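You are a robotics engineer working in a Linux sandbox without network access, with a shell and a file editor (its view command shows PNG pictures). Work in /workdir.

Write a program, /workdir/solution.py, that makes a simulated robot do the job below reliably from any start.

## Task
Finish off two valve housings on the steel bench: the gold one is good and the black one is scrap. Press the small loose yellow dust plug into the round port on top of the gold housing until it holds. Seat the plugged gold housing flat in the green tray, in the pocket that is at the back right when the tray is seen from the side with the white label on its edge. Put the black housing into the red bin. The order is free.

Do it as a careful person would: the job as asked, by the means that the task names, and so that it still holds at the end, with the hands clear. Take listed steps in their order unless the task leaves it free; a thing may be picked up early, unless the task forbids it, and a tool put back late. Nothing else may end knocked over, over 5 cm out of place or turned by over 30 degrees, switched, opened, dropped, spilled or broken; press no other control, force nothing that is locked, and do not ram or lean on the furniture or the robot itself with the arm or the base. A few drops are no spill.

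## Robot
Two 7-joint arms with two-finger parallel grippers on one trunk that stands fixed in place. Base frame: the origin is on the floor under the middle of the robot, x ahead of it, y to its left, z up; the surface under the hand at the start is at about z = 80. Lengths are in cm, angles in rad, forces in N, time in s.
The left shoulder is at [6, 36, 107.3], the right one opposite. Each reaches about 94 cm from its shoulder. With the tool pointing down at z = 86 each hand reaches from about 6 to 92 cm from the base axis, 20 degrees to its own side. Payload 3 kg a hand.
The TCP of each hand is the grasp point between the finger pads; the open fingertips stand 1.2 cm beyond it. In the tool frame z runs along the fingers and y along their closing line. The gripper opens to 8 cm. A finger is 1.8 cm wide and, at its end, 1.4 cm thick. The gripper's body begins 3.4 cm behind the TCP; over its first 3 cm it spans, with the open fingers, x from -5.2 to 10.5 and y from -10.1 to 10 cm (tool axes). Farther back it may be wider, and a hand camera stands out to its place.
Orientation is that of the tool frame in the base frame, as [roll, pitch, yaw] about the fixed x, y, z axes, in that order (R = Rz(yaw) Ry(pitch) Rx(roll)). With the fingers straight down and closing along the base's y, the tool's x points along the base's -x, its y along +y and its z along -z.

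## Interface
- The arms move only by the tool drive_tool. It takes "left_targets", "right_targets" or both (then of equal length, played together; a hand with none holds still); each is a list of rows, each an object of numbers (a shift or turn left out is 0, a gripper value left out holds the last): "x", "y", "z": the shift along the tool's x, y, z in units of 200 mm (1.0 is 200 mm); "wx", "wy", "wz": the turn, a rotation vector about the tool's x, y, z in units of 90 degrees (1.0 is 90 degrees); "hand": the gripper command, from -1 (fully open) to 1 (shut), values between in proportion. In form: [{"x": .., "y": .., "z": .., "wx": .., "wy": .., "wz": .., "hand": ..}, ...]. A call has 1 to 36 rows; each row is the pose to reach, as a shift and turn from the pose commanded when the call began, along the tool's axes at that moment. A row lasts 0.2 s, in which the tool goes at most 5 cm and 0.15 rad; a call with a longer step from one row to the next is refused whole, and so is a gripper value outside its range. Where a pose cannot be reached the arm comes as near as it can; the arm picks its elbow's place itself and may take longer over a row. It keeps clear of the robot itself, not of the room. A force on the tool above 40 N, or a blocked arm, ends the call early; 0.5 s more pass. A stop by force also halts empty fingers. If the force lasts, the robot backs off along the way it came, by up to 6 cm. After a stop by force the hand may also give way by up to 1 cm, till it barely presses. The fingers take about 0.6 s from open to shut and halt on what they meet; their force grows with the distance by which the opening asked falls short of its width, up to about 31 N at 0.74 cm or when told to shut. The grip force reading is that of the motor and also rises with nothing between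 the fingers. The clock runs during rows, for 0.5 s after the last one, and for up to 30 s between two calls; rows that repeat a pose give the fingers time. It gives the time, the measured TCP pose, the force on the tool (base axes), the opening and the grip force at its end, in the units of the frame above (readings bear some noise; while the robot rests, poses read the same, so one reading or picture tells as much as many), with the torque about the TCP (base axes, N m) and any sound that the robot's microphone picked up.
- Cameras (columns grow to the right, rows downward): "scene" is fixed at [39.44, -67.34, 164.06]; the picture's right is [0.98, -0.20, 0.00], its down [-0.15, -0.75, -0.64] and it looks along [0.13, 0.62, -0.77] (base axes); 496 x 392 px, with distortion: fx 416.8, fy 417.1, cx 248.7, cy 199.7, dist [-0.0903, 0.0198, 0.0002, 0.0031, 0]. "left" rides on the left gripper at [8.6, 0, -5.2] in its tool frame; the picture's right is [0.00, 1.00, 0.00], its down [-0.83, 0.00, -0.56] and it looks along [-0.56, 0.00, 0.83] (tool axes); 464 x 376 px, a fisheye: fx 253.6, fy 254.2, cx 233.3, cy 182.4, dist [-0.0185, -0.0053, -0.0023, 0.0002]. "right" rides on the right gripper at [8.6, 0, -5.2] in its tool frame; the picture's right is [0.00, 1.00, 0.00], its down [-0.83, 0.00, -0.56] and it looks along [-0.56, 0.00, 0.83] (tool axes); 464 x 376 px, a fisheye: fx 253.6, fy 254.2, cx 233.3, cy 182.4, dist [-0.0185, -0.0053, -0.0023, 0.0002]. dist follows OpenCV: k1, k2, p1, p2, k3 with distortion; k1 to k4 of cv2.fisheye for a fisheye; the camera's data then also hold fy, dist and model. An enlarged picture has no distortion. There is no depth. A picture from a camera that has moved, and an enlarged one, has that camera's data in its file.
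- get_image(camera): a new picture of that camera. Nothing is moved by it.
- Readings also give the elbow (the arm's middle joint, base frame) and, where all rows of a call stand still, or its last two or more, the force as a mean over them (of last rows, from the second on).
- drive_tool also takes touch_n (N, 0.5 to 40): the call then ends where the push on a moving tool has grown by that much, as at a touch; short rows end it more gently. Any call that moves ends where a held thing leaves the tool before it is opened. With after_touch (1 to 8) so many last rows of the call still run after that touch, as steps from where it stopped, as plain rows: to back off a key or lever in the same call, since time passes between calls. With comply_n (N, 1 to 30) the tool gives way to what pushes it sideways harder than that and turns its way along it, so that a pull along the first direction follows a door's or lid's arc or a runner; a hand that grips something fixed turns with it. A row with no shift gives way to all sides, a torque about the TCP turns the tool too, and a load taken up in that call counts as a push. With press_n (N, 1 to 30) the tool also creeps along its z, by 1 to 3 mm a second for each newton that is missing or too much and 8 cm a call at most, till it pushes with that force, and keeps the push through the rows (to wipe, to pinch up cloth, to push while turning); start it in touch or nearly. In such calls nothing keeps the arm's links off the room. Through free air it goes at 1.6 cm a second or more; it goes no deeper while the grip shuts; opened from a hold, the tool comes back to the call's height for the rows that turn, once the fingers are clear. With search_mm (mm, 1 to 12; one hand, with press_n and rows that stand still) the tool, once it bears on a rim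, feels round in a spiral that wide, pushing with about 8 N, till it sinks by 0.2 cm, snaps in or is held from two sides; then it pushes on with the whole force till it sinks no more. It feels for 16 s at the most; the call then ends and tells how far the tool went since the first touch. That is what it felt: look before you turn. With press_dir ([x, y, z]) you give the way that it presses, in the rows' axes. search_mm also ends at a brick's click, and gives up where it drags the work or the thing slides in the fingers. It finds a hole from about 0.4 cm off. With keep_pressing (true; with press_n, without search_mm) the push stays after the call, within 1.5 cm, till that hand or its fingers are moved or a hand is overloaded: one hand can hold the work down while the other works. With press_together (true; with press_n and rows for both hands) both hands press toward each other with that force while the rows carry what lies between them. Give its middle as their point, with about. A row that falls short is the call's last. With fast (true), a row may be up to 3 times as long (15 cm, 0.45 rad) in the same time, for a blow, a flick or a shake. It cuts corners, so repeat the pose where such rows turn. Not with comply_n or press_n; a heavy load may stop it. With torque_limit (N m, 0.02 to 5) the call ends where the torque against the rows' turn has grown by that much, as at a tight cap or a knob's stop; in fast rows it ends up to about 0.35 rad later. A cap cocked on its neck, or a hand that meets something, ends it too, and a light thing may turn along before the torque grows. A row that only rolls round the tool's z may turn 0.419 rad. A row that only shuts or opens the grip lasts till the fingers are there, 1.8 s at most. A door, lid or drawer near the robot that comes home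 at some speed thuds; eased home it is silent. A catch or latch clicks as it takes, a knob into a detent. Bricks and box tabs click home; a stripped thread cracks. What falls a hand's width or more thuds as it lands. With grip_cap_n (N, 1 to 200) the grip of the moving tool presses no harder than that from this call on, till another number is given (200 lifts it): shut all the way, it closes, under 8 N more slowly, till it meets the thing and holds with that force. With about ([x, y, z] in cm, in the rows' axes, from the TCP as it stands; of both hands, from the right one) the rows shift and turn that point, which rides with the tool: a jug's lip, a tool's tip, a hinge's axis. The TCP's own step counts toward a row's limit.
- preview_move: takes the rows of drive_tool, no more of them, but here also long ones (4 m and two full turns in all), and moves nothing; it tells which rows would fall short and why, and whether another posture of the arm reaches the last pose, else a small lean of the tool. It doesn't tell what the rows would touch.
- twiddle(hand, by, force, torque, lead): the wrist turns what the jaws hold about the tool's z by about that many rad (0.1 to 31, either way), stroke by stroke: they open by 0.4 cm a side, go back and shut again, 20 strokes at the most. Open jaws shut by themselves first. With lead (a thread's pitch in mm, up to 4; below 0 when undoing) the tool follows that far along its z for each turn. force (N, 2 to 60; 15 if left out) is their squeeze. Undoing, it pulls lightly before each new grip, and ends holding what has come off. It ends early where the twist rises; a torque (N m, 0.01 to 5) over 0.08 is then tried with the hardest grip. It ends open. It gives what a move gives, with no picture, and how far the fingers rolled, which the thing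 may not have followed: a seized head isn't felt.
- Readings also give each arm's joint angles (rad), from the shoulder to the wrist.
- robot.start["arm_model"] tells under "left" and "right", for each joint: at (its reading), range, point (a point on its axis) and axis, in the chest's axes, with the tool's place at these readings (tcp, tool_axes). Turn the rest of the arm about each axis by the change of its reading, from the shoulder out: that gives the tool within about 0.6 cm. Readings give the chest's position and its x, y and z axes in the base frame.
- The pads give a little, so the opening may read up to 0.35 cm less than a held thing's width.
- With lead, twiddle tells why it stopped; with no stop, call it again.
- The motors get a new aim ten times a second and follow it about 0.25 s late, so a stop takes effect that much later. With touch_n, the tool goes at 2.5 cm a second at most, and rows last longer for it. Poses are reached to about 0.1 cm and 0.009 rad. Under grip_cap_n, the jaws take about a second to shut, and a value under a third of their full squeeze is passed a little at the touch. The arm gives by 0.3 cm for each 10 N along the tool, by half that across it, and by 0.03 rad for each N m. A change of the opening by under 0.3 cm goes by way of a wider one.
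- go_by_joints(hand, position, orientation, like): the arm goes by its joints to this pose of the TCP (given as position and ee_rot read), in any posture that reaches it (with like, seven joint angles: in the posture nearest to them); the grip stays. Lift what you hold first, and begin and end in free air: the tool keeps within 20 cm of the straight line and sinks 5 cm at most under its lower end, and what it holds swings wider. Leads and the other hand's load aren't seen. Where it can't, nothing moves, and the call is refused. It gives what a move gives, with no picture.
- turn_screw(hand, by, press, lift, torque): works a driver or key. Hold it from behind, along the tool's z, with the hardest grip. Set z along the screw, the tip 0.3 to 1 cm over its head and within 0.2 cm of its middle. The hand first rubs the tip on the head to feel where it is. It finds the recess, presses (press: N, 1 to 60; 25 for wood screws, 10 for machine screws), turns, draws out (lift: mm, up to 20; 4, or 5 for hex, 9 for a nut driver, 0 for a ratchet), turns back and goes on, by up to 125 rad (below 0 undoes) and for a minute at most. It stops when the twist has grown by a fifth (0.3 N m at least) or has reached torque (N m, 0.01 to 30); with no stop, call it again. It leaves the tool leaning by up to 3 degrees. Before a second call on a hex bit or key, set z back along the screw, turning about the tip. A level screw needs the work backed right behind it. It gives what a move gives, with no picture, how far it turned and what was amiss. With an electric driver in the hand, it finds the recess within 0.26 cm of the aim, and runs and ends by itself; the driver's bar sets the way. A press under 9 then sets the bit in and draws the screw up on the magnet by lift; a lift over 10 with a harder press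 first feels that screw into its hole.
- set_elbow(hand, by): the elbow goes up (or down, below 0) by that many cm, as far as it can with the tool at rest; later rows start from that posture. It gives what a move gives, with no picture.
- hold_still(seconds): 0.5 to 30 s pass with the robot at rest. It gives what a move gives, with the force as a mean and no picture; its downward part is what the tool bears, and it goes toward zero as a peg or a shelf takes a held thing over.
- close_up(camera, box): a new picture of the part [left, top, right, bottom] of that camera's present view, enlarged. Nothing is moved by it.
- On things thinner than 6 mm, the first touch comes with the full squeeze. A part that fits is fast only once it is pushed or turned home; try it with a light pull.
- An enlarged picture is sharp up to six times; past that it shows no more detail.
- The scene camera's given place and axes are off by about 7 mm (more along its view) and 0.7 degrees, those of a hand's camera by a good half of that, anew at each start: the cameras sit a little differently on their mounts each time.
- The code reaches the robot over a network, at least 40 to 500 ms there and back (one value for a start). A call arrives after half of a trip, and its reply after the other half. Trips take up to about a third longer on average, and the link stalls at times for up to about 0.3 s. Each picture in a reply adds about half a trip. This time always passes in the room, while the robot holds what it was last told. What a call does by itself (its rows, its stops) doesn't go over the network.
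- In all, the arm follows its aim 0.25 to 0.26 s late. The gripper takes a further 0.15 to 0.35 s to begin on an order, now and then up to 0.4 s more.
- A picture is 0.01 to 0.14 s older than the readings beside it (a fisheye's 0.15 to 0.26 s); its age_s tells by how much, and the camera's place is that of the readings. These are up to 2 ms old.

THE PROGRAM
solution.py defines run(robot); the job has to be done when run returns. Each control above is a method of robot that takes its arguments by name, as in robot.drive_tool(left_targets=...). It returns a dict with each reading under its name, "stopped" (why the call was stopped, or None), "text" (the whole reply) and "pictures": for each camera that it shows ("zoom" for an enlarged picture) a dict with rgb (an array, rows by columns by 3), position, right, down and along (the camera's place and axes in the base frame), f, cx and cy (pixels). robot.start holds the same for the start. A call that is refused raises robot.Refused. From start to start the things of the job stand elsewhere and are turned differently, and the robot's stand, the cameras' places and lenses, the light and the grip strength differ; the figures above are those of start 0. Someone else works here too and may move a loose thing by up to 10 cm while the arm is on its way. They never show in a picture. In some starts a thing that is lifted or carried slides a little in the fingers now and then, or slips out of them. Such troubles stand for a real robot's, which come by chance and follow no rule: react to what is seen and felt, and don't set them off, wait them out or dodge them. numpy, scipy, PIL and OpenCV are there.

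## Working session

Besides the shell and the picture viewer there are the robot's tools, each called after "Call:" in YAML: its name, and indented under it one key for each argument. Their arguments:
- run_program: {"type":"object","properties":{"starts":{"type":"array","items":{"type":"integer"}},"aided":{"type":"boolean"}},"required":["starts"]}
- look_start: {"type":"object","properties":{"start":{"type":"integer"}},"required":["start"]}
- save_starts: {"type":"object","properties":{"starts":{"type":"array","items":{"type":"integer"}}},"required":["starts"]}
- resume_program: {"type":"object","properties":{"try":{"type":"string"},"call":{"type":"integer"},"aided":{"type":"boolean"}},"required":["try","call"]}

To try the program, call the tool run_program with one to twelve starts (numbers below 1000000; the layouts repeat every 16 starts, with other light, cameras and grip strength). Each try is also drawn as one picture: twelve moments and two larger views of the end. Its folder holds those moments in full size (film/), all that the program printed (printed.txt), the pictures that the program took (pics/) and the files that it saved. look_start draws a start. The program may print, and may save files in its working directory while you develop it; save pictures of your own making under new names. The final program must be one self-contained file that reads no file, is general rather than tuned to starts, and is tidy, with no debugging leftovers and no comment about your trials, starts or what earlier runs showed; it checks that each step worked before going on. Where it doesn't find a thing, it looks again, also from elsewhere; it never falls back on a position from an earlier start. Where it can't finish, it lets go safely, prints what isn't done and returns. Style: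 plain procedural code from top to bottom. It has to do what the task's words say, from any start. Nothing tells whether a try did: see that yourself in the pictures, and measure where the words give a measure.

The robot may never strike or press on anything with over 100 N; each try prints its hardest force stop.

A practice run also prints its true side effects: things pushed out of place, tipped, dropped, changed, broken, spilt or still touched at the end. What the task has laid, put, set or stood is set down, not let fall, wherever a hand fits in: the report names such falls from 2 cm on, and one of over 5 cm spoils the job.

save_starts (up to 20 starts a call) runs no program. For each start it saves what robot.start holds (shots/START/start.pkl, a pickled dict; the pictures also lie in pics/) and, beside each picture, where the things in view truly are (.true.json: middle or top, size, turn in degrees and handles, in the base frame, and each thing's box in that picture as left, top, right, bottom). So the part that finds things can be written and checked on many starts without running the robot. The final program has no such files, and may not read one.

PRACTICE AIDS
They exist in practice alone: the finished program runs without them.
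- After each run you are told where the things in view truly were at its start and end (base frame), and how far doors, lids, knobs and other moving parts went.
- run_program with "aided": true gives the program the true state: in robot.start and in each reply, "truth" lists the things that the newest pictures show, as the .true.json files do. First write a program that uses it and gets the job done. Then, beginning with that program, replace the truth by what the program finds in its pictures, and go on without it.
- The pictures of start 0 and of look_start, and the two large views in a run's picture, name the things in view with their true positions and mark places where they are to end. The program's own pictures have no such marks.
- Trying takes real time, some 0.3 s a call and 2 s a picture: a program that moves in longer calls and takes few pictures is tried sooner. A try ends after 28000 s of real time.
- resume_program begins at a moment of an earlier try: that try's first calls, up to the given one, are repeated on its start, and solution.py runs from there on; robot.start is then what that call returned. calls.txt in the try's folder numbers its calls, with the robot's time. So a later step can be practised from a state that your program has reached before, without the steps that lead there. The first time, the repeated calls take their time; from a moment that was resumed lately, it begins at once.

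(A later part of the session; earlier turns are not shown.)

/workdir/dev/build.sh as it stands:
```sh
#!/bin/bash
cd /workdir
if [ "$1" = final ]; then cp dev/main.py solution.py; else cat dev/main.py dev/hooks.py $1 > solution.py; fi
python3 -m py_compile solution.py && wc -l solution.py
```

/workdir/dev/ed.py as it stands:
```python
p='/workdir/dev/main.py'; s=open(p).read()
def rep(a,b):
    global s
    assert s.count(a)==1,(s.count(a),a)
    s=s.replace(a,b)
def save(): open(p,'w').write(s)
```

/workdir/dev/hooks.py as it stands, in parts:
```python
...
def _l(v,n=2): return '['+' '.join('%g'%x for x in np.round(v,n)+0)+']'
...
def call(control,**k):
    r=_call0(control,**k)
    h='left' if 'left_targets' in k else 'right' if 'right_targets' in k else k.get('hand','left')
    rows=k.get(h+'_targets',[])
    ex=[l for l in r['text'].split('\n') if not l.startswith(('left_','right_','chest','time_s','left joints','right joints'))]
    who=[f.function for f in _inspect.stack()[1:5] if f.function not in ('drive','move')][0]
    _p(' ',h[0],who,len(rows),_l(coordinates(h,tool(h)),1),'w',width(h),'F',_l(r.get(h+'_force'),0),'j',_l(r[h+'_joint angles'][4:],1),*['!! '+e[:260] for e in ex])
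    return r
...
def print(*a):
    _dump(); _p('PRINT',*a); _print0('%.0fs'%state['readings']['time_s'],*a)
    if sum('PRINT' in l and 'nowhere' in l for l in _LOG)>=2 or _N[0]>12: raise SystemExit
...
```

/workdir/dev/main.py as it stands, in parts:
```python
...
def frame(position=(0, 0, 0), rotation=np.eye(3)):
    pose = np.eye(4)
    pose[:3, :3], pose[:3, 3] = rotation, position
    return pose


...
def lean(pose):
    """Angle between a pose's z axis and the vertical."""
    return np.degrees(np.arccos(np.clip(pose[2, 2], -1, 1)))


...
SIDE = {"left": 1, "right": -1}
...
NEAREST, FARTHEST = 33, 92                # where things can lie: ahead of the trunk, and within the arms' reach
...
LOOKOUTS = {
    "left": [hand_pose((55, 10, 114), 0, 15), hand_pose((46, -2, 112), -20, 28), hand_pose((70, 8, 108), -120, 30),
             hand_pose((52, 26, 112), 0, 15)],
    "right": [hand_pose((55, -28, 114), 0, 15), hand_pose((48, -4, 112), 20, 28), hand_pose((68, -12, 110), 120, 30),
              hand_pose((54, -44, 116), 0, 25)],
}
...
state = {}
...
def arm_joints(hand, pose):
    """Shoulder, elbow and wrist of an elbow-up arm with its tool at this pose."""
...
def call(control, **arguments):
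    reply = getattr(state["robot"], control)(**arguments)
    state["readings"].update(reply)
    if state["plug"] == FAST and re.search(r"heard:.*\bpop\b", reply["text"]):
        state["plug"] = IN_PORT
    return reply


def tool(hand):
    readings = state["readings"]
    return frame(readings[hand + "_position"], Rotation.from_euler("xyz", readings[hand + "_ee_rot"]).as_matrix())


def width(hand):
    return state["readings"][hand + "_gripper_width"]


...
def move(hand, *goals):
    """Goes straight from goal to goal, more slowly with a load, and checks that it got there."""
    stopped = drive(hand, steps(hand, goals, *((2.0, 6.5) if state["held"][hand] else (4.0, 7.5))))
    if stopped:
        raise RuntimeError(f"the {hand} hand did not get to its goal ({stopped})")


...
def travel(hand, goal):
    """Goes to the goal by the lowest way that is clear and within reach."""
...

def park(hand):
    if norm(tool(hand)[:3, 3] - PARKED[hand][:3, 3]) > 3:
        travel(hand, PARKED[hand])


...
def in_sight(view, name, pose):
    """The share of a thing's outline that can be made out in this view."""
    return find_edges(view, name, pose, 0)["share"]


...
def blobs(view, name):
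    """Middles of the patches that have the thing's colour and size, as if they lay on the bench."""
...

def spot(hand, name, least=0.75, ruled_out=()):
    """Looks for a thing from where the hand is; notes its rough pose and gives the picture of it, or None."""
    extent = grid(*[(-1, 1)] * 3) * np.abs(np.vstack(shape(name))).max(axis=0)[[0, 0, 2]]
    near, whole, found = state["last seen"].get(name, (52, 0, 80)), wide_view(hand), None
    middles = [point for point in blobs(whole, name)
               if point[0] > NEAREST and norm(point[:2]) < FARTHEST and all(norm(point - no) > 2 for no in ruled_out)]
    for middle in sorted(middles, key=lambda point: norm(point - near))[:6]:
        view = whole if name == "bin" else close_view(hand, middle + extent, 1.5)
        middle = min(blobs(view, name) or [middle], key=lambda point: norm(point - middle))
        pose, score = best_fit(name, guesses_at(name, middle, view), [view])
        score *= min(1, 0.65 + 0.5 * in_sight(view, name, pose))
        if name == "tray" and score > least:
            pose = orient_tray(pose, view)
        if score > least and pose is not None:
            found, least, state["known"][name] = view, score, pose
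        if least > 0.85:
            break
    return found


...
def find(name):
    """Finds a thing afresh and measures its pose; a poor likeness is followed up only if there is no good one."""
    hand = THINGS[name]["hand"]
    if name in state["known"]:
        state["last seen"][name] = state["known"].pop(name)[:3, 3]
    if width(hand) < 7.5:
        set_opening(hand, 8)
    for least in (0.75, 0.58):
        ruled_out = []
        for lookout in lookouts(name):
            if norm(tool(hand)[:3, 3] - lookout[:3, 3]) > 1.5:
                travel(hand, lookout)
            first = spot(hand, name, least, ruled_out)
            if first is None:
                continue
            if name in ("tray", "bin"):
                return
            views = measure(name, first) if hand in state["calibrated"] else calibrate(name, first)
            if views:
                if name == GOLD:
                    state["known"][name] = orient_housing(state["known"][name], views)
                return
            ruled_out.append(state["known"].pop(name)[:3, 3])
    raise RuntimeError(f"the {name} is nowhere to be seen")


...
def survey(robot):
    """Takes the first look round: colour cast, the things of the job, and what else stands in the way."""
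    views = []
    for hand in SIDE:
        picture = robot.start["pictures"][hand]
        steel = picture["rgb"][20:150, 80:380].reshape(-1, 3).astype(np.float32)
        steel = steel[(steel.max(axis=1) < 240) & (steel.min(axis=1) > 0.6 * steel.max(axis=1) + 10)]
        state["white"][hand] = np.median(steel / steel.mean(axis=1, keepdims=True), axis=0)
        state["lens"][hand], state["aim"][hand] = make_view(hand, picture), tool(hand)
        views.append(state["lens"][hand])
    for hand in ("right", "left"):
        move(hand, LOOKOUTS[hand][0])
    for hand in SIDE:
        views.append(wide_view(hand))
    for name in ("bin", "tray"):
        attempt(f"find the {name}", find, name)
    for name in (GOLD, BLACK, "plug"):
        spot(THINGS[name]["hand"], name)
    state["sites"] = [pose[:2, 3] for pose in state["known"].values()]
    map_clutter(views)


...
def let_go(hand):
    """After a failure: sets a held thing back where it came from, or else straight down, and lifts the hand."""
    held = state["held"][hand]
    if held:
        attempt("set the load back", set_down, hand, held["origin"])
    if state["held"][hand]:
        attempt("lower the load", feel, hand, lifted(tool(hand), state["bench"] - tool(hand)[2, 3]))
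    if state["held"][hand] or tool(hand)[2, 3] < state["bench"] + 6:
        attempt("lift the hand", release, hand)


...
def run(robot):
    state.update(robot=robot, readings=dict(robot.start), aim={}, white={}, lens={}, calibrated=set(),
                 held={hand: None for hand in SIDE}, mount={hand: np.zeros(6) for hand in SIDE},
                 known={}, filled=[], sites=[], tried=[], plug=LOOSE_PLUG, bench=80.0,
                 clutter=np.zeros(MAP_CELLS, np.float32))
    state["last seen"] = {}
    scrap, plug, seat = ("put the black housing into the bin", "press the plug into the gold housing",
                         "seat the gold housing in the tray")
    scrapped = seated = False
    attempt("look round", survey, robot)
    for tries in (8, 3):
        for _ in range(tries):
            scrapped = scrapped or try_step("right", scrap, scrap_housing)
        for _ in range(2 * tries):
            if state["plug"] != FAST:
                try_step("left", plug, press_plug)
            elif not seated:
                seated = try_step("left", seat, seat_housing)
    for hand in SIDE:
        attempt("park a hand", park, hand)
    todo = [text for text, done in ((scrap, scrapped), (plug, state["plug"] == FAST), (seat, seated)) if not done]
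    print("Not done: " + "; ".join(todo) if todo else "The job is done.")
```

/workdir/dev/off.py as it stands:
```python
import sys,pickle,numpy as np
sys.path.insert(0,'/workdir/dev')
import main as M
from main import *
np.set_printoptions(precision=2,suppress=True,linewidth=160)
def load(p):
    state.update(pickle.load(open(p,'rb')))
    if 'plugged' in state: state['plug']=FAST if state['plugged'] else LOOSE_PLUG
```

```bash
cd /workdir; ls runs/022_start26; sed -n 1,12p runs/022_start26/calls.txt | cut -c1-200; cat runs/022_start26/printed.txt; cat runs/022_start18/printed.txt; grep -n -B8 -A8 "left the tool" runs/022_start18/log.txt | cut -c1-260
```

```text
calls.txt
cases.pkl
film
film.png
log.txt
pics
printed.txt
sheet0.jpg
sheet1.jpg
sheet2.jpg
sheet3.jpg
sheet4.jpg
solution.py
state1.pkl
state2.pkl
state3.pkl
state4.pkl
state5.pkl
state6.pkl
state7.pkl
state8.pkl
state9.pkl
1 2.0 s drive_tool
2 4.5 s drive_tool
3 4.7 s get_image
4 5.0 s get_image
5 5.2 s get_image
6 6.2 s get_image
7 6.5 s close_up
8 7.1 s get_image
9 7.5 s close_up
10 8.2 s get_image
11 8.5 s close_up
12 9.2 s get_image
297s Could not seat the gold housing in the tray this time: the left hand did not get to its goal (it is not where it was sent)
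348s Could not seat the gold housing in the tray this time: the left hand did not get to its goal (it is not where it was sent)
397s Could not seat the gold housing in the tray this time: the left hand did not get to its goal (it is not where it was sent)
446s Could not seat the gold housing in the tray this time: the left hand did not get to its goal (it is not where it was sent)
499s Could not seat the gold housing in the tray this time: the left hand did not get to its goal (it is not where it was sent)
549s Could not seat the gold housing in the tray this time: the left hand did not get to its goal (it is not where it was sent)
600s Could not seat the gold housing in the tray this time: the left hand did not get to its goal (it is not where it was sent)
653s Could not seat the gold housing in the tray this time: the left hand did not get to its goal (it is not where it was sent)
737s The job is done.
60s Could not put the black housing into the bin this time: the black housing slipped out of the fingers
61s Could not put the black housing into the bin this time: the right hand did not get to its goal (stopped in row 2 (right hand): the held thing left the tool; the commanded pose is now the measured one)
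114s Could not press the plug into the gold housing this time: the plug slipped out of the fingers
188s Could not seat the gold housing in the tray this time: the left hand did not get to its goal (it is not where it was sent)
227s Could not seat the gold housing in the tray this time: the gold housing slipped out of the fingers
294s The job is done.
28-   46   r set_opening 2 [57.4 -12.8 82.4 -61.7 -7.3 0.1] w 3.52 F [0 1 1] j [-0.4 0.6 1.8]
29-   47   r squeeze 4 [57.4 -12.8 82.4 -61.7 -7.3 0.1] w 2.78 F [0 0 0] j [-0.4 0.6 1.8]
30-   49   r rise 4 [57.3 -12.9 85 -61.7 -7.2 0.1] w 2.78 F [0 1 0] j [-0.4 0.6 1.8]
31-   54   r travel 22 [51.2 -46.3 98.8 -17.2 11.9 0.4] w 2.78 F [0 0 -2] j [0 1.1 0.1]
32-   54 #13 confirm bin [55.28 -44.29 86.28][-17 0 0] S0.94 err[0.4 0 0.1] T(-18.0,0)  
33-   55   r settle 3 [51.4 -45.7 98.4 -17.1 11.7 0] w 2.78 F [0 1 -1] j [0 1.1 0.1]
34-   60   r feel 20 [51.5 -45.6 89.4 -17.1 11.7 0] w 0.03 F [0 0 0] j [0 0.8 0.1]
35-   60 PRINT Could not put the black housing into the bin this time: the black housing slipped out of the fingers
36:   61   r travel 7 [52 -45.6 90.6 -17 13.2 -0.1] w 0.03 F [0 0 0] j [0 0.9 0.1] !! stopped in row 2 (right hand): the held thing left the tool; the commanded pose is now the measured one
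37:   61 PRINT Could not put the black housing into the bin this time: the right hand did not get to its goal (stopped in row 2 (right hand): the held thing left the tool; the commanded pose is now the measured one)
38-   63   r travel 7 [59 -45.6 107.2 -17.1 34.2 0.1] w 0.03 F [1 1 0] j [0 1.8 0.1]
39-   63 #14 confirm bin [55.07 -44.26 86.33][-18 0 0] S1.00 err[0.2 0 0.1] T(-18.0,0)  
40-   65   r travel 9 [46.1 -43.9 116 0.1 0.3 0] w 0.03 F [0 0 -1] j [0 1.3 -0.2]
41-   68   l travel 10 [55.2 10 113.8 0.3 15.3 -0.2] w 8.01 F [0 0 0] j [0.1 1.6 0.4]
42-   68 #15 spot gold [51.15 -5.36 82.05][47 0 0] S1.00 err[0.1 -0.1 0.9] T(-134.0,0)  
43-   72   l travel 13 [53.9 1.4 94.8 -52.2 -9.9 0.3] w 8.01 F [0 0 0] j [0 0.6 -0.3]
44-   72 #16 calibrate gold [51.22 -4.76 81.84][47 0 0] S1.00 err[0.1 0.5 0.7] T(-134.0,0) mount [0.44 0.06 0.25 0.1 0.19 0.06] 
45-   75   l travel 13 [55.7 -4.3 99 8.2 10.3 0] w 8.01 F [0 -1 0] j [0.1 1.2 0.8]
--
62-  104   l settle 3 [54 13.2 82.2 -32 0.2 0.1] w 3.57 F [0 0 0] j [-0.1 0.5 -0.1]
63-  105   l set_opening 2 [54 13.2 82.2 -32 0.2 0.1] w 1.87 F [-1 -1 -1] j [-0.1 0.5 -0.1]
64-  107   l squeeze 4 [54 13.2 82.2 -32 0.2 0.1] w 1.35 F [0 0 1] j [-0.1 0.5 -0.1]
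65-  109   l rise 4 [53.9 13.2 84.8 -31.9 0.2 0.1] w 1.35 F [0 0 1] j [0 0.5 -0.1]
66-  109 #24 measure_load plug [54.02 13.22 83.67][-6 1 -1] S0.99 err[0 0.1 0] T(-90.0,3)  inhand [-0.06 0.07 1.12][154 0 179]
67-  112   l travel 11 [51.8 -4.1 86 -39.4 0.1 -1.3] w 1.35 F [1 1 0] j [-0.1 0.7 0.1]
68-  112 #25 confirm gold [51.1 -5.15 81.07][-134 0 0] S1.00 err[0 0.1 0] T(-134.0,0)  
69-  112 #26 measure_load plug [51.89 -4.05 84.95][-13 1 0] S0.97 err[0 0.1 0] T(-97.0,2)  inhand [-0.02 0.06 1.1][154 -1 179]
70:  114   l press_plug 3 [51.8 -4.1 85.6 -39.4 -0.5 -1.8] w 0.55 F [1 0 0] j [-0.2 0.7 0.1] !! stopped in row 3 (left hand): the held thing left the tool; the commanded pose is now the measured one
71-  114 PRINT Could not press the plug into the gold housing this time: the plug slipped out of the fingers
72-  115   l set_opening 2 [51.8 -4.1 85.6 -39.4 -0.5 -1.8] w 2.22 F [0 0 0] j [-0.2 0.7 0.1]
73-  117   l rise 4 [51.8 -4.2 90.5 -39.4 -0.5 -1.8] w 2.22 F [1 -1 0] j [-0.1 0.8 0.1]
74-  118   l set_opening 2 [51.9 -4.2 90.5 -39.4 -0.5 -1.8] w 7.98 F [0 0 1] j [-0.1 0.8 0.1]
75-  121   l travel 10 [54.9 10 114 -0.2 14.9 -0.1] w 7.98 F [0 1 0] j [0.1 1.6 0.4]
76-  121 #27 spot gold [51.15 -5.19 81.06][46 0 0] S1.00 err[0 0.1 0] T(-134.0,0)  
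77-  125   l travel 13 [53.7 1.6 94 -52.4 -9.9 -0.1] w 7.98 F [0 1 0] j [0 0.6 -0.3]
78-  125 #28 measure gold [51.13 -5.2 81.02][46 0 0] S1.00 err[0 0.1 -0.1] T(-134.0,0)  
--
121-  215 #40 confirm gold [51.28 -5.26 81.03][-133 0 0] S1.00 err[0.1 0.1 -0.1] T(-133.0,0)  
122-  216   l grasp 3 [52.8 -3.7 85.9 -132.9 -14.1 0.2] w 5.2 F [0 0 0] j [-0.1 0.7 -1.7]
123-  219   l feel 10 [52.8 -3.7 82.7 -132.9 -14.1 0.1] w 5.2 F [-1 0 -1] j [-0.1 0.7 -1.6]
124-  219 #41 confirm gold [51.27 -5.28 81.05][-133 0 0] S1.00 err[0.1 0.1 0] T(-133.0,0)  
125-  220   l settle 3 [52.8 -3.7 82.4 -132.9 -14.1 0.1] w 5.2 F [0 0 0] j [-0.1 0.7 -1.6]
126-  221   l set_opening 2 [52.8 -3.7 82.4 -132.9 -14.1 0.1] w 3.52 F [0 0 0] j [-0.1 0.7 -1.6]
127-  223   l squeeze 4 [52.8 -3.7 82.4 -132.9 -14.1 0.1] w 2.77 F [0 0 0] j [-0.1 0.7 -1.6]
128-  225   l rise 4 [52.7 -3.7 85 -132.9 -14.1 0.1] w 2.77 F [0 0 -1] j [-0.1 0.7 -1.7]
129:  227   l travel 16 [69.9 0.3 85.2 -106.9 -14.3 0.2] w 0.0 F [0 1 -1] j [0 0.9 -1.4] !! stopped in row 11 (left hand): the held thing left the tool; the commanded pose is now the measured one
130-  227 PRINT Could not seat the gold housing in the tray this time: the gold housing slipped out of the fingers
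131-  229   l set_opening 2 [69.8 0.3 85.3 -107 -14.3 0.2] w 1.59 F [1 0 0] j [0 0.9 -1.4]
132-  230   l rise 4 [69.8 0.3 90.4 -107 -14.3 0.2] w 1.59 F [0 0 -1] j [0 0.9 -1.4]
133-  232   l set_opening 2 [69.8 0.3 90.4 -107 -14.3 0.2] w 7.98 F [0 0 0] j [0 0.9 -1.4]
134-  236   l travel 21 [55 10 114.1 0.1 14.9 -0.2] w 7.98 F [0 0 0] j [0.1 1.6 0.4]
135-  236 #42 spot tray [76.3 5.11 80.82][88 0 0] S0.90 err[0.1 0.1 0] T(-92.0,0)  
136-  236 #43 spot gold [61.41 -2.29 81.05][-120 0 0] S0.98 err[0.1 0.1 -0.1] T(-120.0,0)  
137-  242   l travel 12 [63 4.7 93.9 -44.6 -9.9 -0.1] w 7.98 F [0 0 0] j [0 0.6 -0.3]
```

```bash
cd /workdir; cut -c1-330 runs/022_start26/log.txt | sed -n 140,160p; grep -n " 29[0-9]\.[0-9] s" runs/022_start26/calls.txt; grep -n " 26[0-9]\.[0-9] s" runs/022_start26/calls.txt; python3 - <<'E'
import pickle,glob,numpy as np,sys
sys.path.insert(0,'dev')
from off import *
for f in sorted(glob.glob('runs/02[012]_*/state*.pkl')):
    load(f)
    r=state['readings']
    print(f[5:],*[(h[0],np.array(r[h+'_joint angles'])[:3],round(float(norm(np.array(r[h+'_elbow'])-arm_joints(h,tool(h))[1])),1)) for h in SIDE])
E
```

```text
  289   l set_opening 2 [43.6 12.8 82.3 -96.3 -0.1 0] w 3.52 F [0 0 1] j [-1.3 1 -0.3]
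  291   l squeeze 4 [43.6 12.8 82.2 -96.3 -0.1 0] w 2.75 F [-1 0 0] j [-1.3 1 -0.3]
  292   l rise 4 [43.6 12.8 84.8 -96.3 -0.1 0] w 2.75 F [1 0 0] j [-1.3 1 -0.3]
  297   l travel 21 [78.4 10.1 85 -92 0 -0.1] w 2.75 F [-1 0 -1] j [-1.6 1.6 -0.8] !! left hand out of reach, approached as far as the arm can: row 19 (row 19: joint 1 at its end (1 is at the shoulder); short by 1.3 cm and 0.0 rad)
  297 PRINT Could not seat the gold housing in the tray this time: the left hand did not get to its goal (it is not where it was sent)
  301   l travel 20 [43.6 12.7 84.9 -96 -0.3 -0.1] w 2.75 F [0 0 0] j [-1.5 1.4 -0.2]
  305   l feel 20 [43.6 12.6 82.2 -96 -0.2 -0.1] w 2.75 F [-1 -1 0] j [-1.6 1.4 -0.2] !! stopped in row 15 (left hand): the force on the tool changed by as much as was asked; the commanded pose now lies on the row's line, as far along as the tool got
  307   l set_opening 2 [43.6 12.6 82.2 -96 -0.2 -0.1] w 4.4 F [1 1 0] j [-1.6 1.4 -0.2]
  308   l rise 4 [43.6 12.7 87.2 -96 -0.2 -0.1] w 4.4 F [0 0 1] j [-1.5 1.4 -0.2]
  310   l set_opening 2 [43.6 12.7 87.2 -96 -0.2 -0.1] w 7.96 F [0 0 0] j [-1.5 1.4 -0.2]
  314   l travel 17 [55.1 10 114 -0.2 15.4 0.2] w 7.96 F [1 0 -1] j [-0.7 1.8 1.1]
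  314 #53 spot tray [76.19 14.78 80.82][88 0 0] S0.90 err[0 -0.2 0] T(-92.0,0)  
  314 #54 spot gold [72.44 -3.84 81.41][84 0 90] S0.41 err[-7.6 -23.4 -0.5] T(-92.0,0)  
  319   l travel 7 [46 -1.9 112 -20 28 0.1] w 7.96 F [0 0 0] j [-0.6 2 1]
  319 #55 spot gold [43.63 12.58 81.07][84 0 0] S1.00 err[-0.1 -0.1 0] T(84.0,0)  
  323   l travel 10 [45.2 19.9 94 -42.1 -10 0.1] w 7.96 F [0 1 0] j [-1.4 1.4 0.5]
  323 #56 measure gold [43.62 12.59 81.03][84 0 0] S1.00 err[-0.1 -0.1 -0.1] T(84.0,0)  
  328   l set_opening 2 [45.2 19.9 94 -42.1 -10 0.1] w 5.17 F [0 0 0] j [-1.4 1.4 0.5]
  331   l travel 11 [43.8 14.4 86.8 -96.1 0 0.2] w 5.17 F [0 0 0] j [-1.5 1.4 -0.3]
  331 #57 confirm gold [43.61 12.61 81.04][84 0 0] S1.00 err[-0.1 -0.1 -0.1] T(84.0,0)  
  333   l grasp 3 [43.8 14.4 85.7 -96.5 0 0.2] w 5.17 F [1 0 0] j [-1.5 1.4 -0.3]
167:167 290.6 s drive_tool
168:168 292.1 s drive_tool
169:169 296.7 s drive_tool
148:148 261.5 s drive_tool
149:149 263.8 s drive_tool
150:150 264.0 s get_image
151:151 264.3 s close_up
152:152 264.9 s get_image
153:153 265.2 s close_up
154:154 269.2 s drive_tool
155:155 269.4 s get_image
156:156 269.7 s close_up
020_start10/state1.pkl ('l', array([ 0.73, -0.65, -0.65]), 13.9) ('r', array([-0.27, -0.48,  0.06]), 1.2)
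020_start11/state1.pkl ('l', array([-0.01, -0.5 , -0.08]), 1.7) ('r', array([0.17, 0.62, 0.41]), 6.1)
020_start11/state2.pkl ('l', array([ 0.24, -0.52, -0.27]), 4.9) ('r', array([-0.35, -0.48,  0.13]), 2.1)
020_start12/state1.pkl ('l', array([ 0.04, -0.5 , -0.12]), 2.2) ('r', array([0.16, 0.58, 0.45]), 6.3)
020_start12/state2.pkl ('l', array([ 0.04, -0.5 , -0.12]), 2.2) ('r', array([0.02, 0.15, 0.22]), 1.2)
020_start12/state3.pkl ('l', array([ 0.04, -0.5 , -0.12]), 2.2) ('r', array([0.04, 0.07, 0.13]), 0.4)
020_start12/state4.pkl ('l', array([0.19, 0.31, 0.26]), 2.7) ('r', array([-0.09, -0.48, -0.09]), 1.5)
020_start12/state5.pkl ('l', array([ 1.57,  0.68, -0.74]), 10.8) ('r', array([-0.09, -0.48, -0.09]), 1.5)
020_start12/state6.pkl ('l', array([ 1.16,  0.83, -0.38]), 5.0) ('r', array([-0.09, -0.48, -0.09]), 1.5)
020_start12/state7.pkl ('l', array([ 0.64,  0.62, -0.2 ]), 3.2) ('r', array([-0.09, -0.48, -0.09]), 1.5)
020_start12/state8.pkl ('l', array([ 0.9 , -0.75, -0.76]), 18.2) ('r', array([-0.09, -0.48, -0.09]), 1.5)
020_start13/state1.pkl ('l', array([ 0.09, -0.5 , -0.15]), 3.0) ('r', array([0.38, 0.83, 0.26]), 3.7)
020_start13/state10.pkl ('l', array([ 0.8 ,  1.25, -0.75]), 8.0) ('r', array([-0.15, -0.48, -0.04]), 0.8)
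020_start13/state11.pkl ('l', array([ 0.81,  1.24, -0.76]), 8.5) ('r', array([-0.14, -0.48, -0.04]), 0.8)
020_start13/state12.pkl ('l', array([ 0.81,  1.26, -0.79]), 8.5) ('r', array([-0.14, -0.48, -0.04]), 0.7)
020_start13/state13.pkl ('l', array([ 0.83,  1.26, -0.8 ]), 8.8) ('r', array([-0.14, -0.48, -0.04]), 0.4)
020_start13/state2.pkl ('l', array([ 0.53,  1.09, -0.22]), 2.3) ('r', array([-0.15, -0.48, -0.04]), 0.8)
020_start13/state3.pkl ('l', array([ 0.57,  1.11, -0.3 ]), 2.8) ('r', array([-0.15, -0.48, -0.04]), 0.8)
020_start13/state4.pkl ('l', array([ 0.63,  1.13, -0.39]), 4.6) ('r', array([-0.15, -0.48, -0.04]), 0.8)
020_start13/state5.pkl ('l', array([ 0.65,  1.14, -0.45]), 4.5) ('r', array([-0.15, -0.48, -0.04]), 0.8)
020_start13/state6.pkl ('l', array([ 0.69,  1.15, -0.5 ]), 5.5) ('r', array([-0.15, -0.48, -0.04]), 0.8)
020_start13/state7.pkl ('l', array([ 0.72,  1.17, -0.57]), 6.1) ('r', array([-0.15, -0.48, -0.04]), 0.8)
020_start13/state8.pkl ('l', array([ 0.74,  1.19, -0.61]), 6.8) ('r', array([-0.15, -0.48, -0.04]), 0.5)
020_start13/state9.pkl ('l', array([ 0.78,  1.22, -0.68]), 7.7) ('r', array([-0.15, -0.48, -0.04]), 0.7)
020_start14/state1.pkl ('l', array([-0.12,  0.27,  0.18]), 1.0) ('r', array([-0.22, -0.48,  0.02]), 0.7)
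020_start14/state10.pkl ('l', array([0.2 , 0.37, 0.59]), 6.1) ('r', array([-0.22, -0.48,  0.02]), 0.7)
020_start14/state11.pkl ('l', array([0.04, 0.51, 0.83]), 10.6) ('r', array([-0.21, -0.48,  0.01]), 0.7)
020_start14/state12.pkl ('l', array([-0.24,  0.53,  1.  ]), 13.3) ('r', array([-0.21, -0.48,  0.01]), 0.3)
020_start14/state13.pkl ('l', array([0.21, 0.65, 0.79]), 12.1) ('r', array([-0.21, -0.48,  0.01]), 0.3)
020_start14/state2.pkl ('l', array([-0.29,  0.24,  0.38]), 2.5) ('r', array([-0.22, -0.48,  0.02]), 0.7)
020_start14/state3.pkl ('l', array([-0.36,  0.21,  0.51]), 2.7) ('r', array([-0.22, -0.48,  0.02]), 0.7)
020_start14/state4.pkl ('l', array([-0.69,  0.26,  0.84]), 5.6) ('r', array([-0.22, -0.48,  0.02]), 0.7)
020_start14/state5.pkl ('l', array([-0.1 ,  0.92,  0.66]), 10.8) ('r', array([-0.22, -0.48,  0.02]), 0.7)
020_start14/state6.pkl ('l', array([0.44, 0.33, 0.36]), 3.4) ('r', array([-0.22, -0.48,  0.02]), 0.7)
020_start14/state7.pkl ('l', array([0.29, 0.36, 0.53]), 5.2) ('r', array([-0.22, -0.48,  0.02]), 0.7)
020_start14/state8.pkl ('l', array([0.05, 0.55, 0.86]), 11.6) ('r', array([-0.22, -0.48,  0.02]), 0.7)
020_start14/state9.pkl ('l', array([0.34, 0.44, 0.56]), 6.4) ('r', array([-0.22, -0.48,  0.02]), 0.7)
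020_start15/state1.pkl ('l', array([ 0.01, -0.5 , -0.1 ]), 1.7) ('r', array([0.01, 0.84, 0.1 ]), 2.1)
020_start15/state2.pkl ('l', array([ 0.01, -0.5 , -0.1 ]), 1.8) ('r', array([ 0.17, -0.09,  0.44]), 1.0)
020_start15/state3.pkl ('l', array([ 0.45, -0.56, -0.45]), 8.9) ('r', array([-0.18, -0.48, -0.02]), 0.5)
020_start9/state1.pkl ('l', array([ 0.54, -0.58, -0.52]), 10.6) ('r', array([-0.06, -0.47, -0.12]), 1.9)
021_start12/state1.pkl ('l', array([ 0.04, -0.5 , -0.12]), 2.2) ('r', array([0.16, 0.57, 0.45]), 6.1)
021_start12/state2.pkl ('l', array([ 0.04, -0.5 , -0.12]), 2.2) ('r', array([-0.22,  0.12,  0.  ]), 0.5)
021_start12/state3.pkl ('l', array([0.18, 0.76, 0.3 ]), 4.3) ('r', array([-0.19, -0.48, -0.  ]), 0.3)
021_start12/state4.pkl ('l', array([ 0.32, -0.55, -0.34]), 6.9) ('r', array([-0.19, -0.48, -0.  ]), 0.4)
021_start13/state1.pkl ('l', array([ 0.56,  1.05, -0.26]), 3.1) ('r', array([-0.15, -0.48, -0.04]), 0.7)
021_start13/state2.pkl ('l', array([ 0.5 , -0.57, -0.48]), 9.4) ('r', array([-0.15, -0.48, -0.04]), 0.7)
021_start14/state1.pkl ('l', array([ 0.7 , -0.64, -0.62]), 13.1) ('r', array([-0.22, -0.48,  0.02]), 0.5)
021_start15/state1.pkl ('l', array([ 0.57, -0.59, -0.55]), 10.9) ('r', array([-0.41, -0.48,  0.18]), 3.0)
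021_start19/state1.pkl ('l', array([ 0.06, -0.5 , -0.13]), 2.7) ('r', array([0.  , 0.27, 0.41]), 3.5)
021_start19/state2.pkl ('l', array([ 0.06, -0.5 , -0.13]), 2.6) ('r', array([0.12, 0.39, 0.43]), 5.4)
021_start19/state3.pkl ('l', array([ 0.06, -0.5 , -0.13]), 2.6) ('r', array([-0.11,  0.2 ,  0.11]), 0.6)
021_start19/state4.pkl ('l', array([ 0.06, -0.5 , -0.13]), 2.7) ('r', array([-1.03, -1.67,  0.87]), 35.7)
021_start19/state5.pkl ('l', array([ 0.35, -0.53, -0.38]), 6.8) ('r', array([-1.54, -1.01,  0.92]), 28.4)
021_start21/state1.pkl ('l', array([ 0.04, -0.5 , -0.11]), 1.8) ('r', array([0.09, 0.01, 0.12]), 0.1)
021_start21/state2.pkl ('l', array([ 0.18, -0.5 , -0.23]), 3.8) ('r', array([-0.1 , -0.48, -0.08]), 1.2)
021_start23/state1.pkl ('l', array([ 0.02, -0.5 , -0.1 ]), 1.8) ('r', array([0.27, 0.48, 0.29]), 4.1)
021_start23/state2.pkl ('l', array([0.29, 0.23, 0.32]), 2.3) ('r', array([ 0.03, -0.49, -0.19]), 3.5)
021_start23/state3.pkl ('l', array([0.48, 0.44, 0.19]), 2.2) ('r', array([ 0.03, -0.49, -0.19]), 3.5)
021_start23/state4.pkl ('l', array([0.13, 0.56, 0.37]), 5.7) ('r', array([ 0.03, -0.49, -0.19]), 3.5)
021_start23/state5.pkl ('l', array([ 0.13, -0.52, -0.19]), 3.4) ('r', array([ 0.03, -0.49, -0.19]), 3.5)
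021_start28/state1.pkl ('l', array([ 0.57, -0.6 , -0.55]), 11.1) ('r', array([-0.15, -0.48, -0.04]), 0.5)
022_start16/state1.pkl ('l', array([ 0.01, -0.49, -0.09]), 1.5) ('r', array([0.06, 0.21, 0.07]), 0.4)
022_start16/state2.pkl ('l', array([ 0.47,  0.83, -0.06]), 0.8) ('r', array([-0.08, -0.48, -0.1 ]), 1.5)
022_start16/state3.pkl ('l', array([ 0.75, -0.66, -0.68]), 14.7) ('r', array([-0.08, -0.48, -0.1 ]), 1.8)
022_start17/state1.pkl ('l', array([ 0.37, -0.55, -0.39]), 7.2) ('r', array([-0.16, -0.48, -0.03]), 0.8)
022_start18/state1.pkl ('l', array([ 0.09, -0.5 , -0.16]), 2.8) ('r', array([-0.24,  0.14,  0.03]), 0.3)
022_start18/state2.pkl ('l', array([ 0.09, -0.5 , -0.16]), 2.8) ('r', array([-0.24,  0.14,  0.03]), 0.3)
022_start18/state3.pkl ('l', array([0.6 , 0.48, 0.13]), 2.1) ('r', array([-0.2 , -0.47,  0.01]), 0.2)
022_start18/state4.pkl ('l', array([-0.32,  0.87,  0.81]), 22.9) ('r', array([-0.2 , -0.47,  0.01]), 0.2)
022_start18/state5.pkl ('l', array([0.17, 0.85, 0.38]), 5.4) ('r', array([-0.2 , -0.47,  0.01]), 0.6)
022_start18/state6.pkl ('l', array([ 0.42, -0.56, -0.42]), 8.1) ('r', array([-0.2 , -0.47,  0.01]), 0.2)
022_start20/state1.pkl ('l', array([ 0.72, -0.66, -0.64]), 14.0) ('r', array([-0.17, -0.48, -0.02]), 0.4)
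022_start22/state1.pkl ('l', array([-0.01, -0.49, -0.07]), 1.2) ('r', array([0.41, 0.26, 0.37]), 3.1)
022_start22/state2.pkl ('l', array([ 0.65, -0.62, -0.6 ]), 12.3) ('r', array([-0.21, -0.48,  0.02]), 0.3)
022_start24/state1.pkl ('l', array([ 0.42, -0.56, -0.41]), 8.3) ('r', array([-0.17, -0.48, -0.02]), 0.5)
022_start25/state1.pkl ('l', array([ 0.51, -0.58, -0.49]), 9.6) ('r', array([-0.12, -0.48, -0.06]), 1.3)
022_start26/state1.pkl ('l', array([ 2.86, -1.6 , -1.56]), 16.7) ('r', array([-0.17, -0.48, -0.03]), 0.4)
022_start26/state2.pkl ('l', array([ 2.86, -1.6 , -1.57]), 16.0) ('r', array([-0.17, -0.48, -0.03]), 0.8)
022_start26/state3.pkl ('l', array([ 2.85, -1.59, -1.58]), 16.9) ('r', array([-0.17, -0.48, -0.03]), 0.3)
022_start26/state4.pkl ('l', array([ 2.86, -1.56, -1.62]), 17.7) ('r', array([-0.17, -0.48, -0.03]), 0.3)
022_start26/state5.pkl ('l', array([ 2.85, -1.59, -1.59]), 15.7) ('r', array([-0.17, -0.48, -0.03]), 0.4)
022_start26/state6.pkl ('l', array([ 2.86, -1.58, -1.59]), 16.7) ('r', array([-0.17, -0.48, -0.03]), 0.4)
022_start26/state7.pkl ('l', array([ 2.85, -1.61, -1.55]), 18.1) ('r', array([-0.17, -0.48, -0.03]), 0.6)
022_start26/state8.pkl ('l', array([ 2.86, -1.62, -1.53]), 16.1) ('r', array([-0.17, -0.48, -0.03]), 0.5)
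022_start26/state9.pkl ('l', array([ 1.51, -1.33, -0.91]), 38.0) ('r', array([-0.17, -0.48, -0.03]), 0.8)
022_start27/state1.pkl ('l', array([-0.03, -0.5 , -0.07]), 1.3) ('r', array([0.21, 0.63, 0.39]), 5.3)
022_start27/state2.pkl ('l', array([ 0.24, -0.53, -0.27]), 5.0) ('r', array([-0.29, -0.48,  0.08]), 1.4)
022_start29/state1.pkl ('l', array([ 0.46, -0.57, -0.45]), 8.9) ('r', array([-0.15, -0.48, -0.04]), 0.6)
```

```bash
cd /workdir; cat > dev/tail_elbow.py <<'E'

def run(robot):
    import builtins
    P=builtins.print
    def show(tag,r):
        T=frame(r['left_position'],Rotation.from_euler('xyz',r['left_ee_rot']).as_matrix())
        P(tag,round(r['time_s'],1),r['left_position'],r['left_ee_rot'],r['left_joint angles'],r['left_elbow'],np.round(arm_joints('left',T)[1],1),r.get('stopped'),[l for l in r['text'].split('\n') if not l.startswith(('left_','right_','chest','time_s'))])
        return r
    r=show('start',robot.hold_still(seconds=0.5))
    p,o=r['left_position'],r['left_ee_rot']
    r=show('up2',robot.set_elbow(hand='left',by=2))
    r=show('up30',robot.set_elbow(hand='left',by=30))
    r=show('up30',robot.set_elbow(hand='left',by=30))
    r=show('joints',robot.go_by_joints(hand='left',position=p,orientation=o,like=[0.199, -0.014, 0.086, 1.794, 0.002, 1.36, 0.284]))
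    r=show('up30',robot.set_elbow(hand='left',by=30))
E
dev/build.sh dev/tail_elbow.py
```

```text
1512 solution.py
```

Call:
resume_program:
  try: "022_start26"
  call: 154
  aided: true

```text
start 26: the program ran to its end; ended at 279 s after 6 calls; force stops 0; side effects: none; picture: runs/023_start26/film.png
truly, at the start (base frame, cm): valve housing middle [43.8, 12.8, 81.1], turned 84.0 degrees; green tray fourth pocket top [79.6, 10.2, 80.8], turned -92.0 degrees; valve housing middle [45.6, 1.4, 81.1], turned 155.0 degrees; reject bin top [54.4, -20.5, 80.4], turned 75.0 degrees; dust plug middle [54.0, 23.0, 81.0], turned -90.0 degrees; valve housing middle [72.5, 32.2, 81.9], turned -89.0 degrees; reject bin middle [54.4, -20.5, 86.2], turned 75.0 degrees; valve housing middle [72.3, 41.6, 81.9], turned -89.0 degrees; cell lamp switch middle [74.5, 53.2, 86.7], turned to 90.0 degrees (shut 0.0, open 90.0); part tray middle [76.0, 37.0, 80.8], turned -89.0 degrees; valve housing middle [79.7, 32.4, 81.9], turned -89.0 degrees; code reader middle [77.4, -14.9, 88.3], turned -160.0 degrees
truly, at the end (base frame, cm): valve housing middle [43.7, 12.8, 81.1], turned 84.0 degrees; green tray fourth pocket top [79.6, 10.2, 80.8], turned -92.0 degrees; valve housing middle [55.5, -25.3, 81.5], turned 165.0 degrees; reject bin top [54.4, -20.5, 80.4], turned 75.0 degrees; dust plug middle [43.8, 11.5, 82.7], turned 173.0 degrees; reject bin middle [54.4, -20.5, 86.2], turned 75.0 degrees; code reader middle [77.4, -14.9, 88.3], turned -160.0 degrees; sponge middle [76.0, -4.0, 81.6]
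truly, parts that move: cell lamp switch turns from 0 (shut) to 90 (open) degrees: 90 at the start, 90 to 90 on the way, 90 at the end; tools drawer slides from 0 (shut) to 400 (open) mm: 0 at the start, 0 to 0 on the way, 0 at the end; ultrasonic bath timer knob turns from 0 (shut) to 270 (open) degrees: 0 at the start, 0 to 0 on the way, 0 at the end; spares drawer slides from 0 (shut) to 400 (open) mm: 0 at the start, 0 to 0 on the way, 0 at the end; gauge plunger slides from 0 (shut) to 29 (open) mm: -0 at the start, -0 to -0 on the way, -0 at the end; test button slides from 0 (shut) to 4 (open) mm: -0 at the start, -0 to -0 on the way, -0 at the end; start button slides from 0 (shut) to 4 (open) mm: -0 at the start, -0 to -0 on the way, -0 at the end; reset button slides from 0 (shut) to 4 (open) mm: -0 at the start, -0 to -0 on the way, -0 at the end
start 270.4 [46.0, -1.99, 112.0] [-3.14, -0.488, 2.792] [2.857, -0.731, -1.759, 1.501, -0.375, 1.852, 0.785] [29.61, 34.27, 129.82] [ 19.2  25.1 135.2] None []
up2 271.3 [46.01, -1.99, 112.0] [-3.14, -0.488, 2.792] [2.857, -0.731, -1.759, 1.501, -0.375, 1.852, 0.785] [29.61, 34.27, 129.82] [ 19.2  25.1 135.2] None []
up30 272.3 [46.01, -1.99, 112.0] [-3.14, -0.488, 2.792] [2.857, -0.731, -1.759, 1.501, -0.375, 1.852, 0.785] [29.61, 34.27, 129.82] [ 19.2  25.1 135.2] None ['left hand out of reach, approached as far as the arm can: row 1']
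up30 273.3 [46.01, -1.99, 112.0] [-3.14, -0.488, 2.792] [2.857, -0.731, -1.759, 1.501, -0.375, 1.852, 0.785] [29.61, 34.27, 129.82] [ 19.2  25.1 135.2] None ['left hand out of reach, approached as far as the arm can: row 1']
joints 278.1 [46.01, -2.01, 112.02] [-3.138, -0.489, 2.794] [0.414, 0.305, 0.33, 1.517, 0.094, 1.784, 0.405] [20.38, 26.93, 135.2] [ 19.2  25.1 135.2] None []
up30 279.1 [46.0, -2.02, 112.03] [-3.138, -0.489, 2.794] [0.415, 0.305, 0.33, 1.518, 0.094, 1.784, 0.405] [20.38, 26.93, 135.2] [ 19.2  25.1 135.2] None ['left hand out of reach, approached as far as the arm can: row 1']
```

```bash
cd /workdir/dev; cp main.py main_v2c.py; python3 - <<'E'
from ed import *
rep('''def park(hand):
''','''def joints(hand):
    return np.array(state["readings"][hand + "_joint angles"])


def go_to_lookout(hand, lookout):
    """Goes to a lookout. At the first one the arm also returns to the elbow-up posture, from which it drifts."""
    if norm(tool(hand)[:3, 3] - lookout[:3, 3]) > 1.5:
        travel(hand, lookout)
    if lookout is LOOKOUTS[hand][0] and np.abs(joints(hand) - state["posture"][hand]).max() > 0.25:
        call("go_by_joints", hand=hand, position=state["readings"][hand + "_position"],
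             orientation=state["readings"][hand + "_ee_rot"], like=state["posture"][hand].tolist())
        state["aim"][hand] = tool(hand)


def park(hand):
''')
rep('''            if norm(tool(hand)[:3, 3] - lookout[:3, 3]) > 1.5:
                travel(hand, lookout)
            first = spot(hand, name, least, ruled_out)
''','''            go_to_lookout(hand, lookout)
            first = spot(hand, name, least, failures)
''')
rep('''        ruled_out = []
''','''        failures = []
''')
rep('''            ruled_out.append(state["known"].pop(name)[:3, 3])''','''            failures.append(state["known"].pop(name)[:3, 3])''')
rep('''def spot(hand, name, least=0.75, ruled_out=()):
    """Looks for a thing from where the hand is; notes its rough pose and gives the picture of it, or None."""
''','''def spot(hand, name, least=0.75, failures=()):
    """Looks for a thing from where the hand is; notes its rough pose and gives the picture of it, or None.

    A place where a closer look has failed twice is passed over.
    """
''')
rep('''    middles = [point for point in blobs(whole, name)
               if point[0] > NEAREST and norm(point[:2]) < FARTHEST and all(norm(point - no) > 2 for no in ruled_out)]
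''','''    middles = [point for point in blobs(whole, name) if point[0] > NEAREST and norm(point[:2]) < FARTHEST
               and sum(norm(point - place) < 2.5 for place in failures) < 2]
''')
rep('''        score *= min(1, 0.65 + 0.5 * in_sight(view, name, pose))
''','''        score *= min(1, 0.65 + 0.5 * in_sight(view, name, pose))
        if lean(pose) > 45 and hand not in state["calibrated"]:
            score *= 0.7                  # glare can hide half of a thing, and nothing has been tipped over yet
''')
rep('''        move(hand, LOOKOUTS[hand][0])
    for hand in SIDE:
''','''        move(hand, LOOKOUTS[hand][0])
        state["posture"][hand] = joints(hand)
    for hand in SIDE:
''')
rep('''aim={}, white={}, lens={}, calibrated=set(),''','''aim={}, posture={}, white={}, lens={}, calibrated=set(),''')
rep('''    if state["held"][hand] or tool(hand)[2, 3] < state["bench"] + 6:
''','''    if state["held"][hand] or width(hand) < 0.5 or tool(hand)[2, 3] < state["bench"] + 6:
''')
save()
s=open('hooks.py').read()
s=s.replace("""'j',_l(r[h+'_joint angles'][4:],1),""","""'j',_l(r[h+'_joint angles'],1),'e%.0f'%norm(np.array(r[h+'_elbow'])-arm_joints(h,tool(h))[1]),""")
open('hooks.py','w').write(s)
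E
./build.sh
```

```text
1516 solution.py
```

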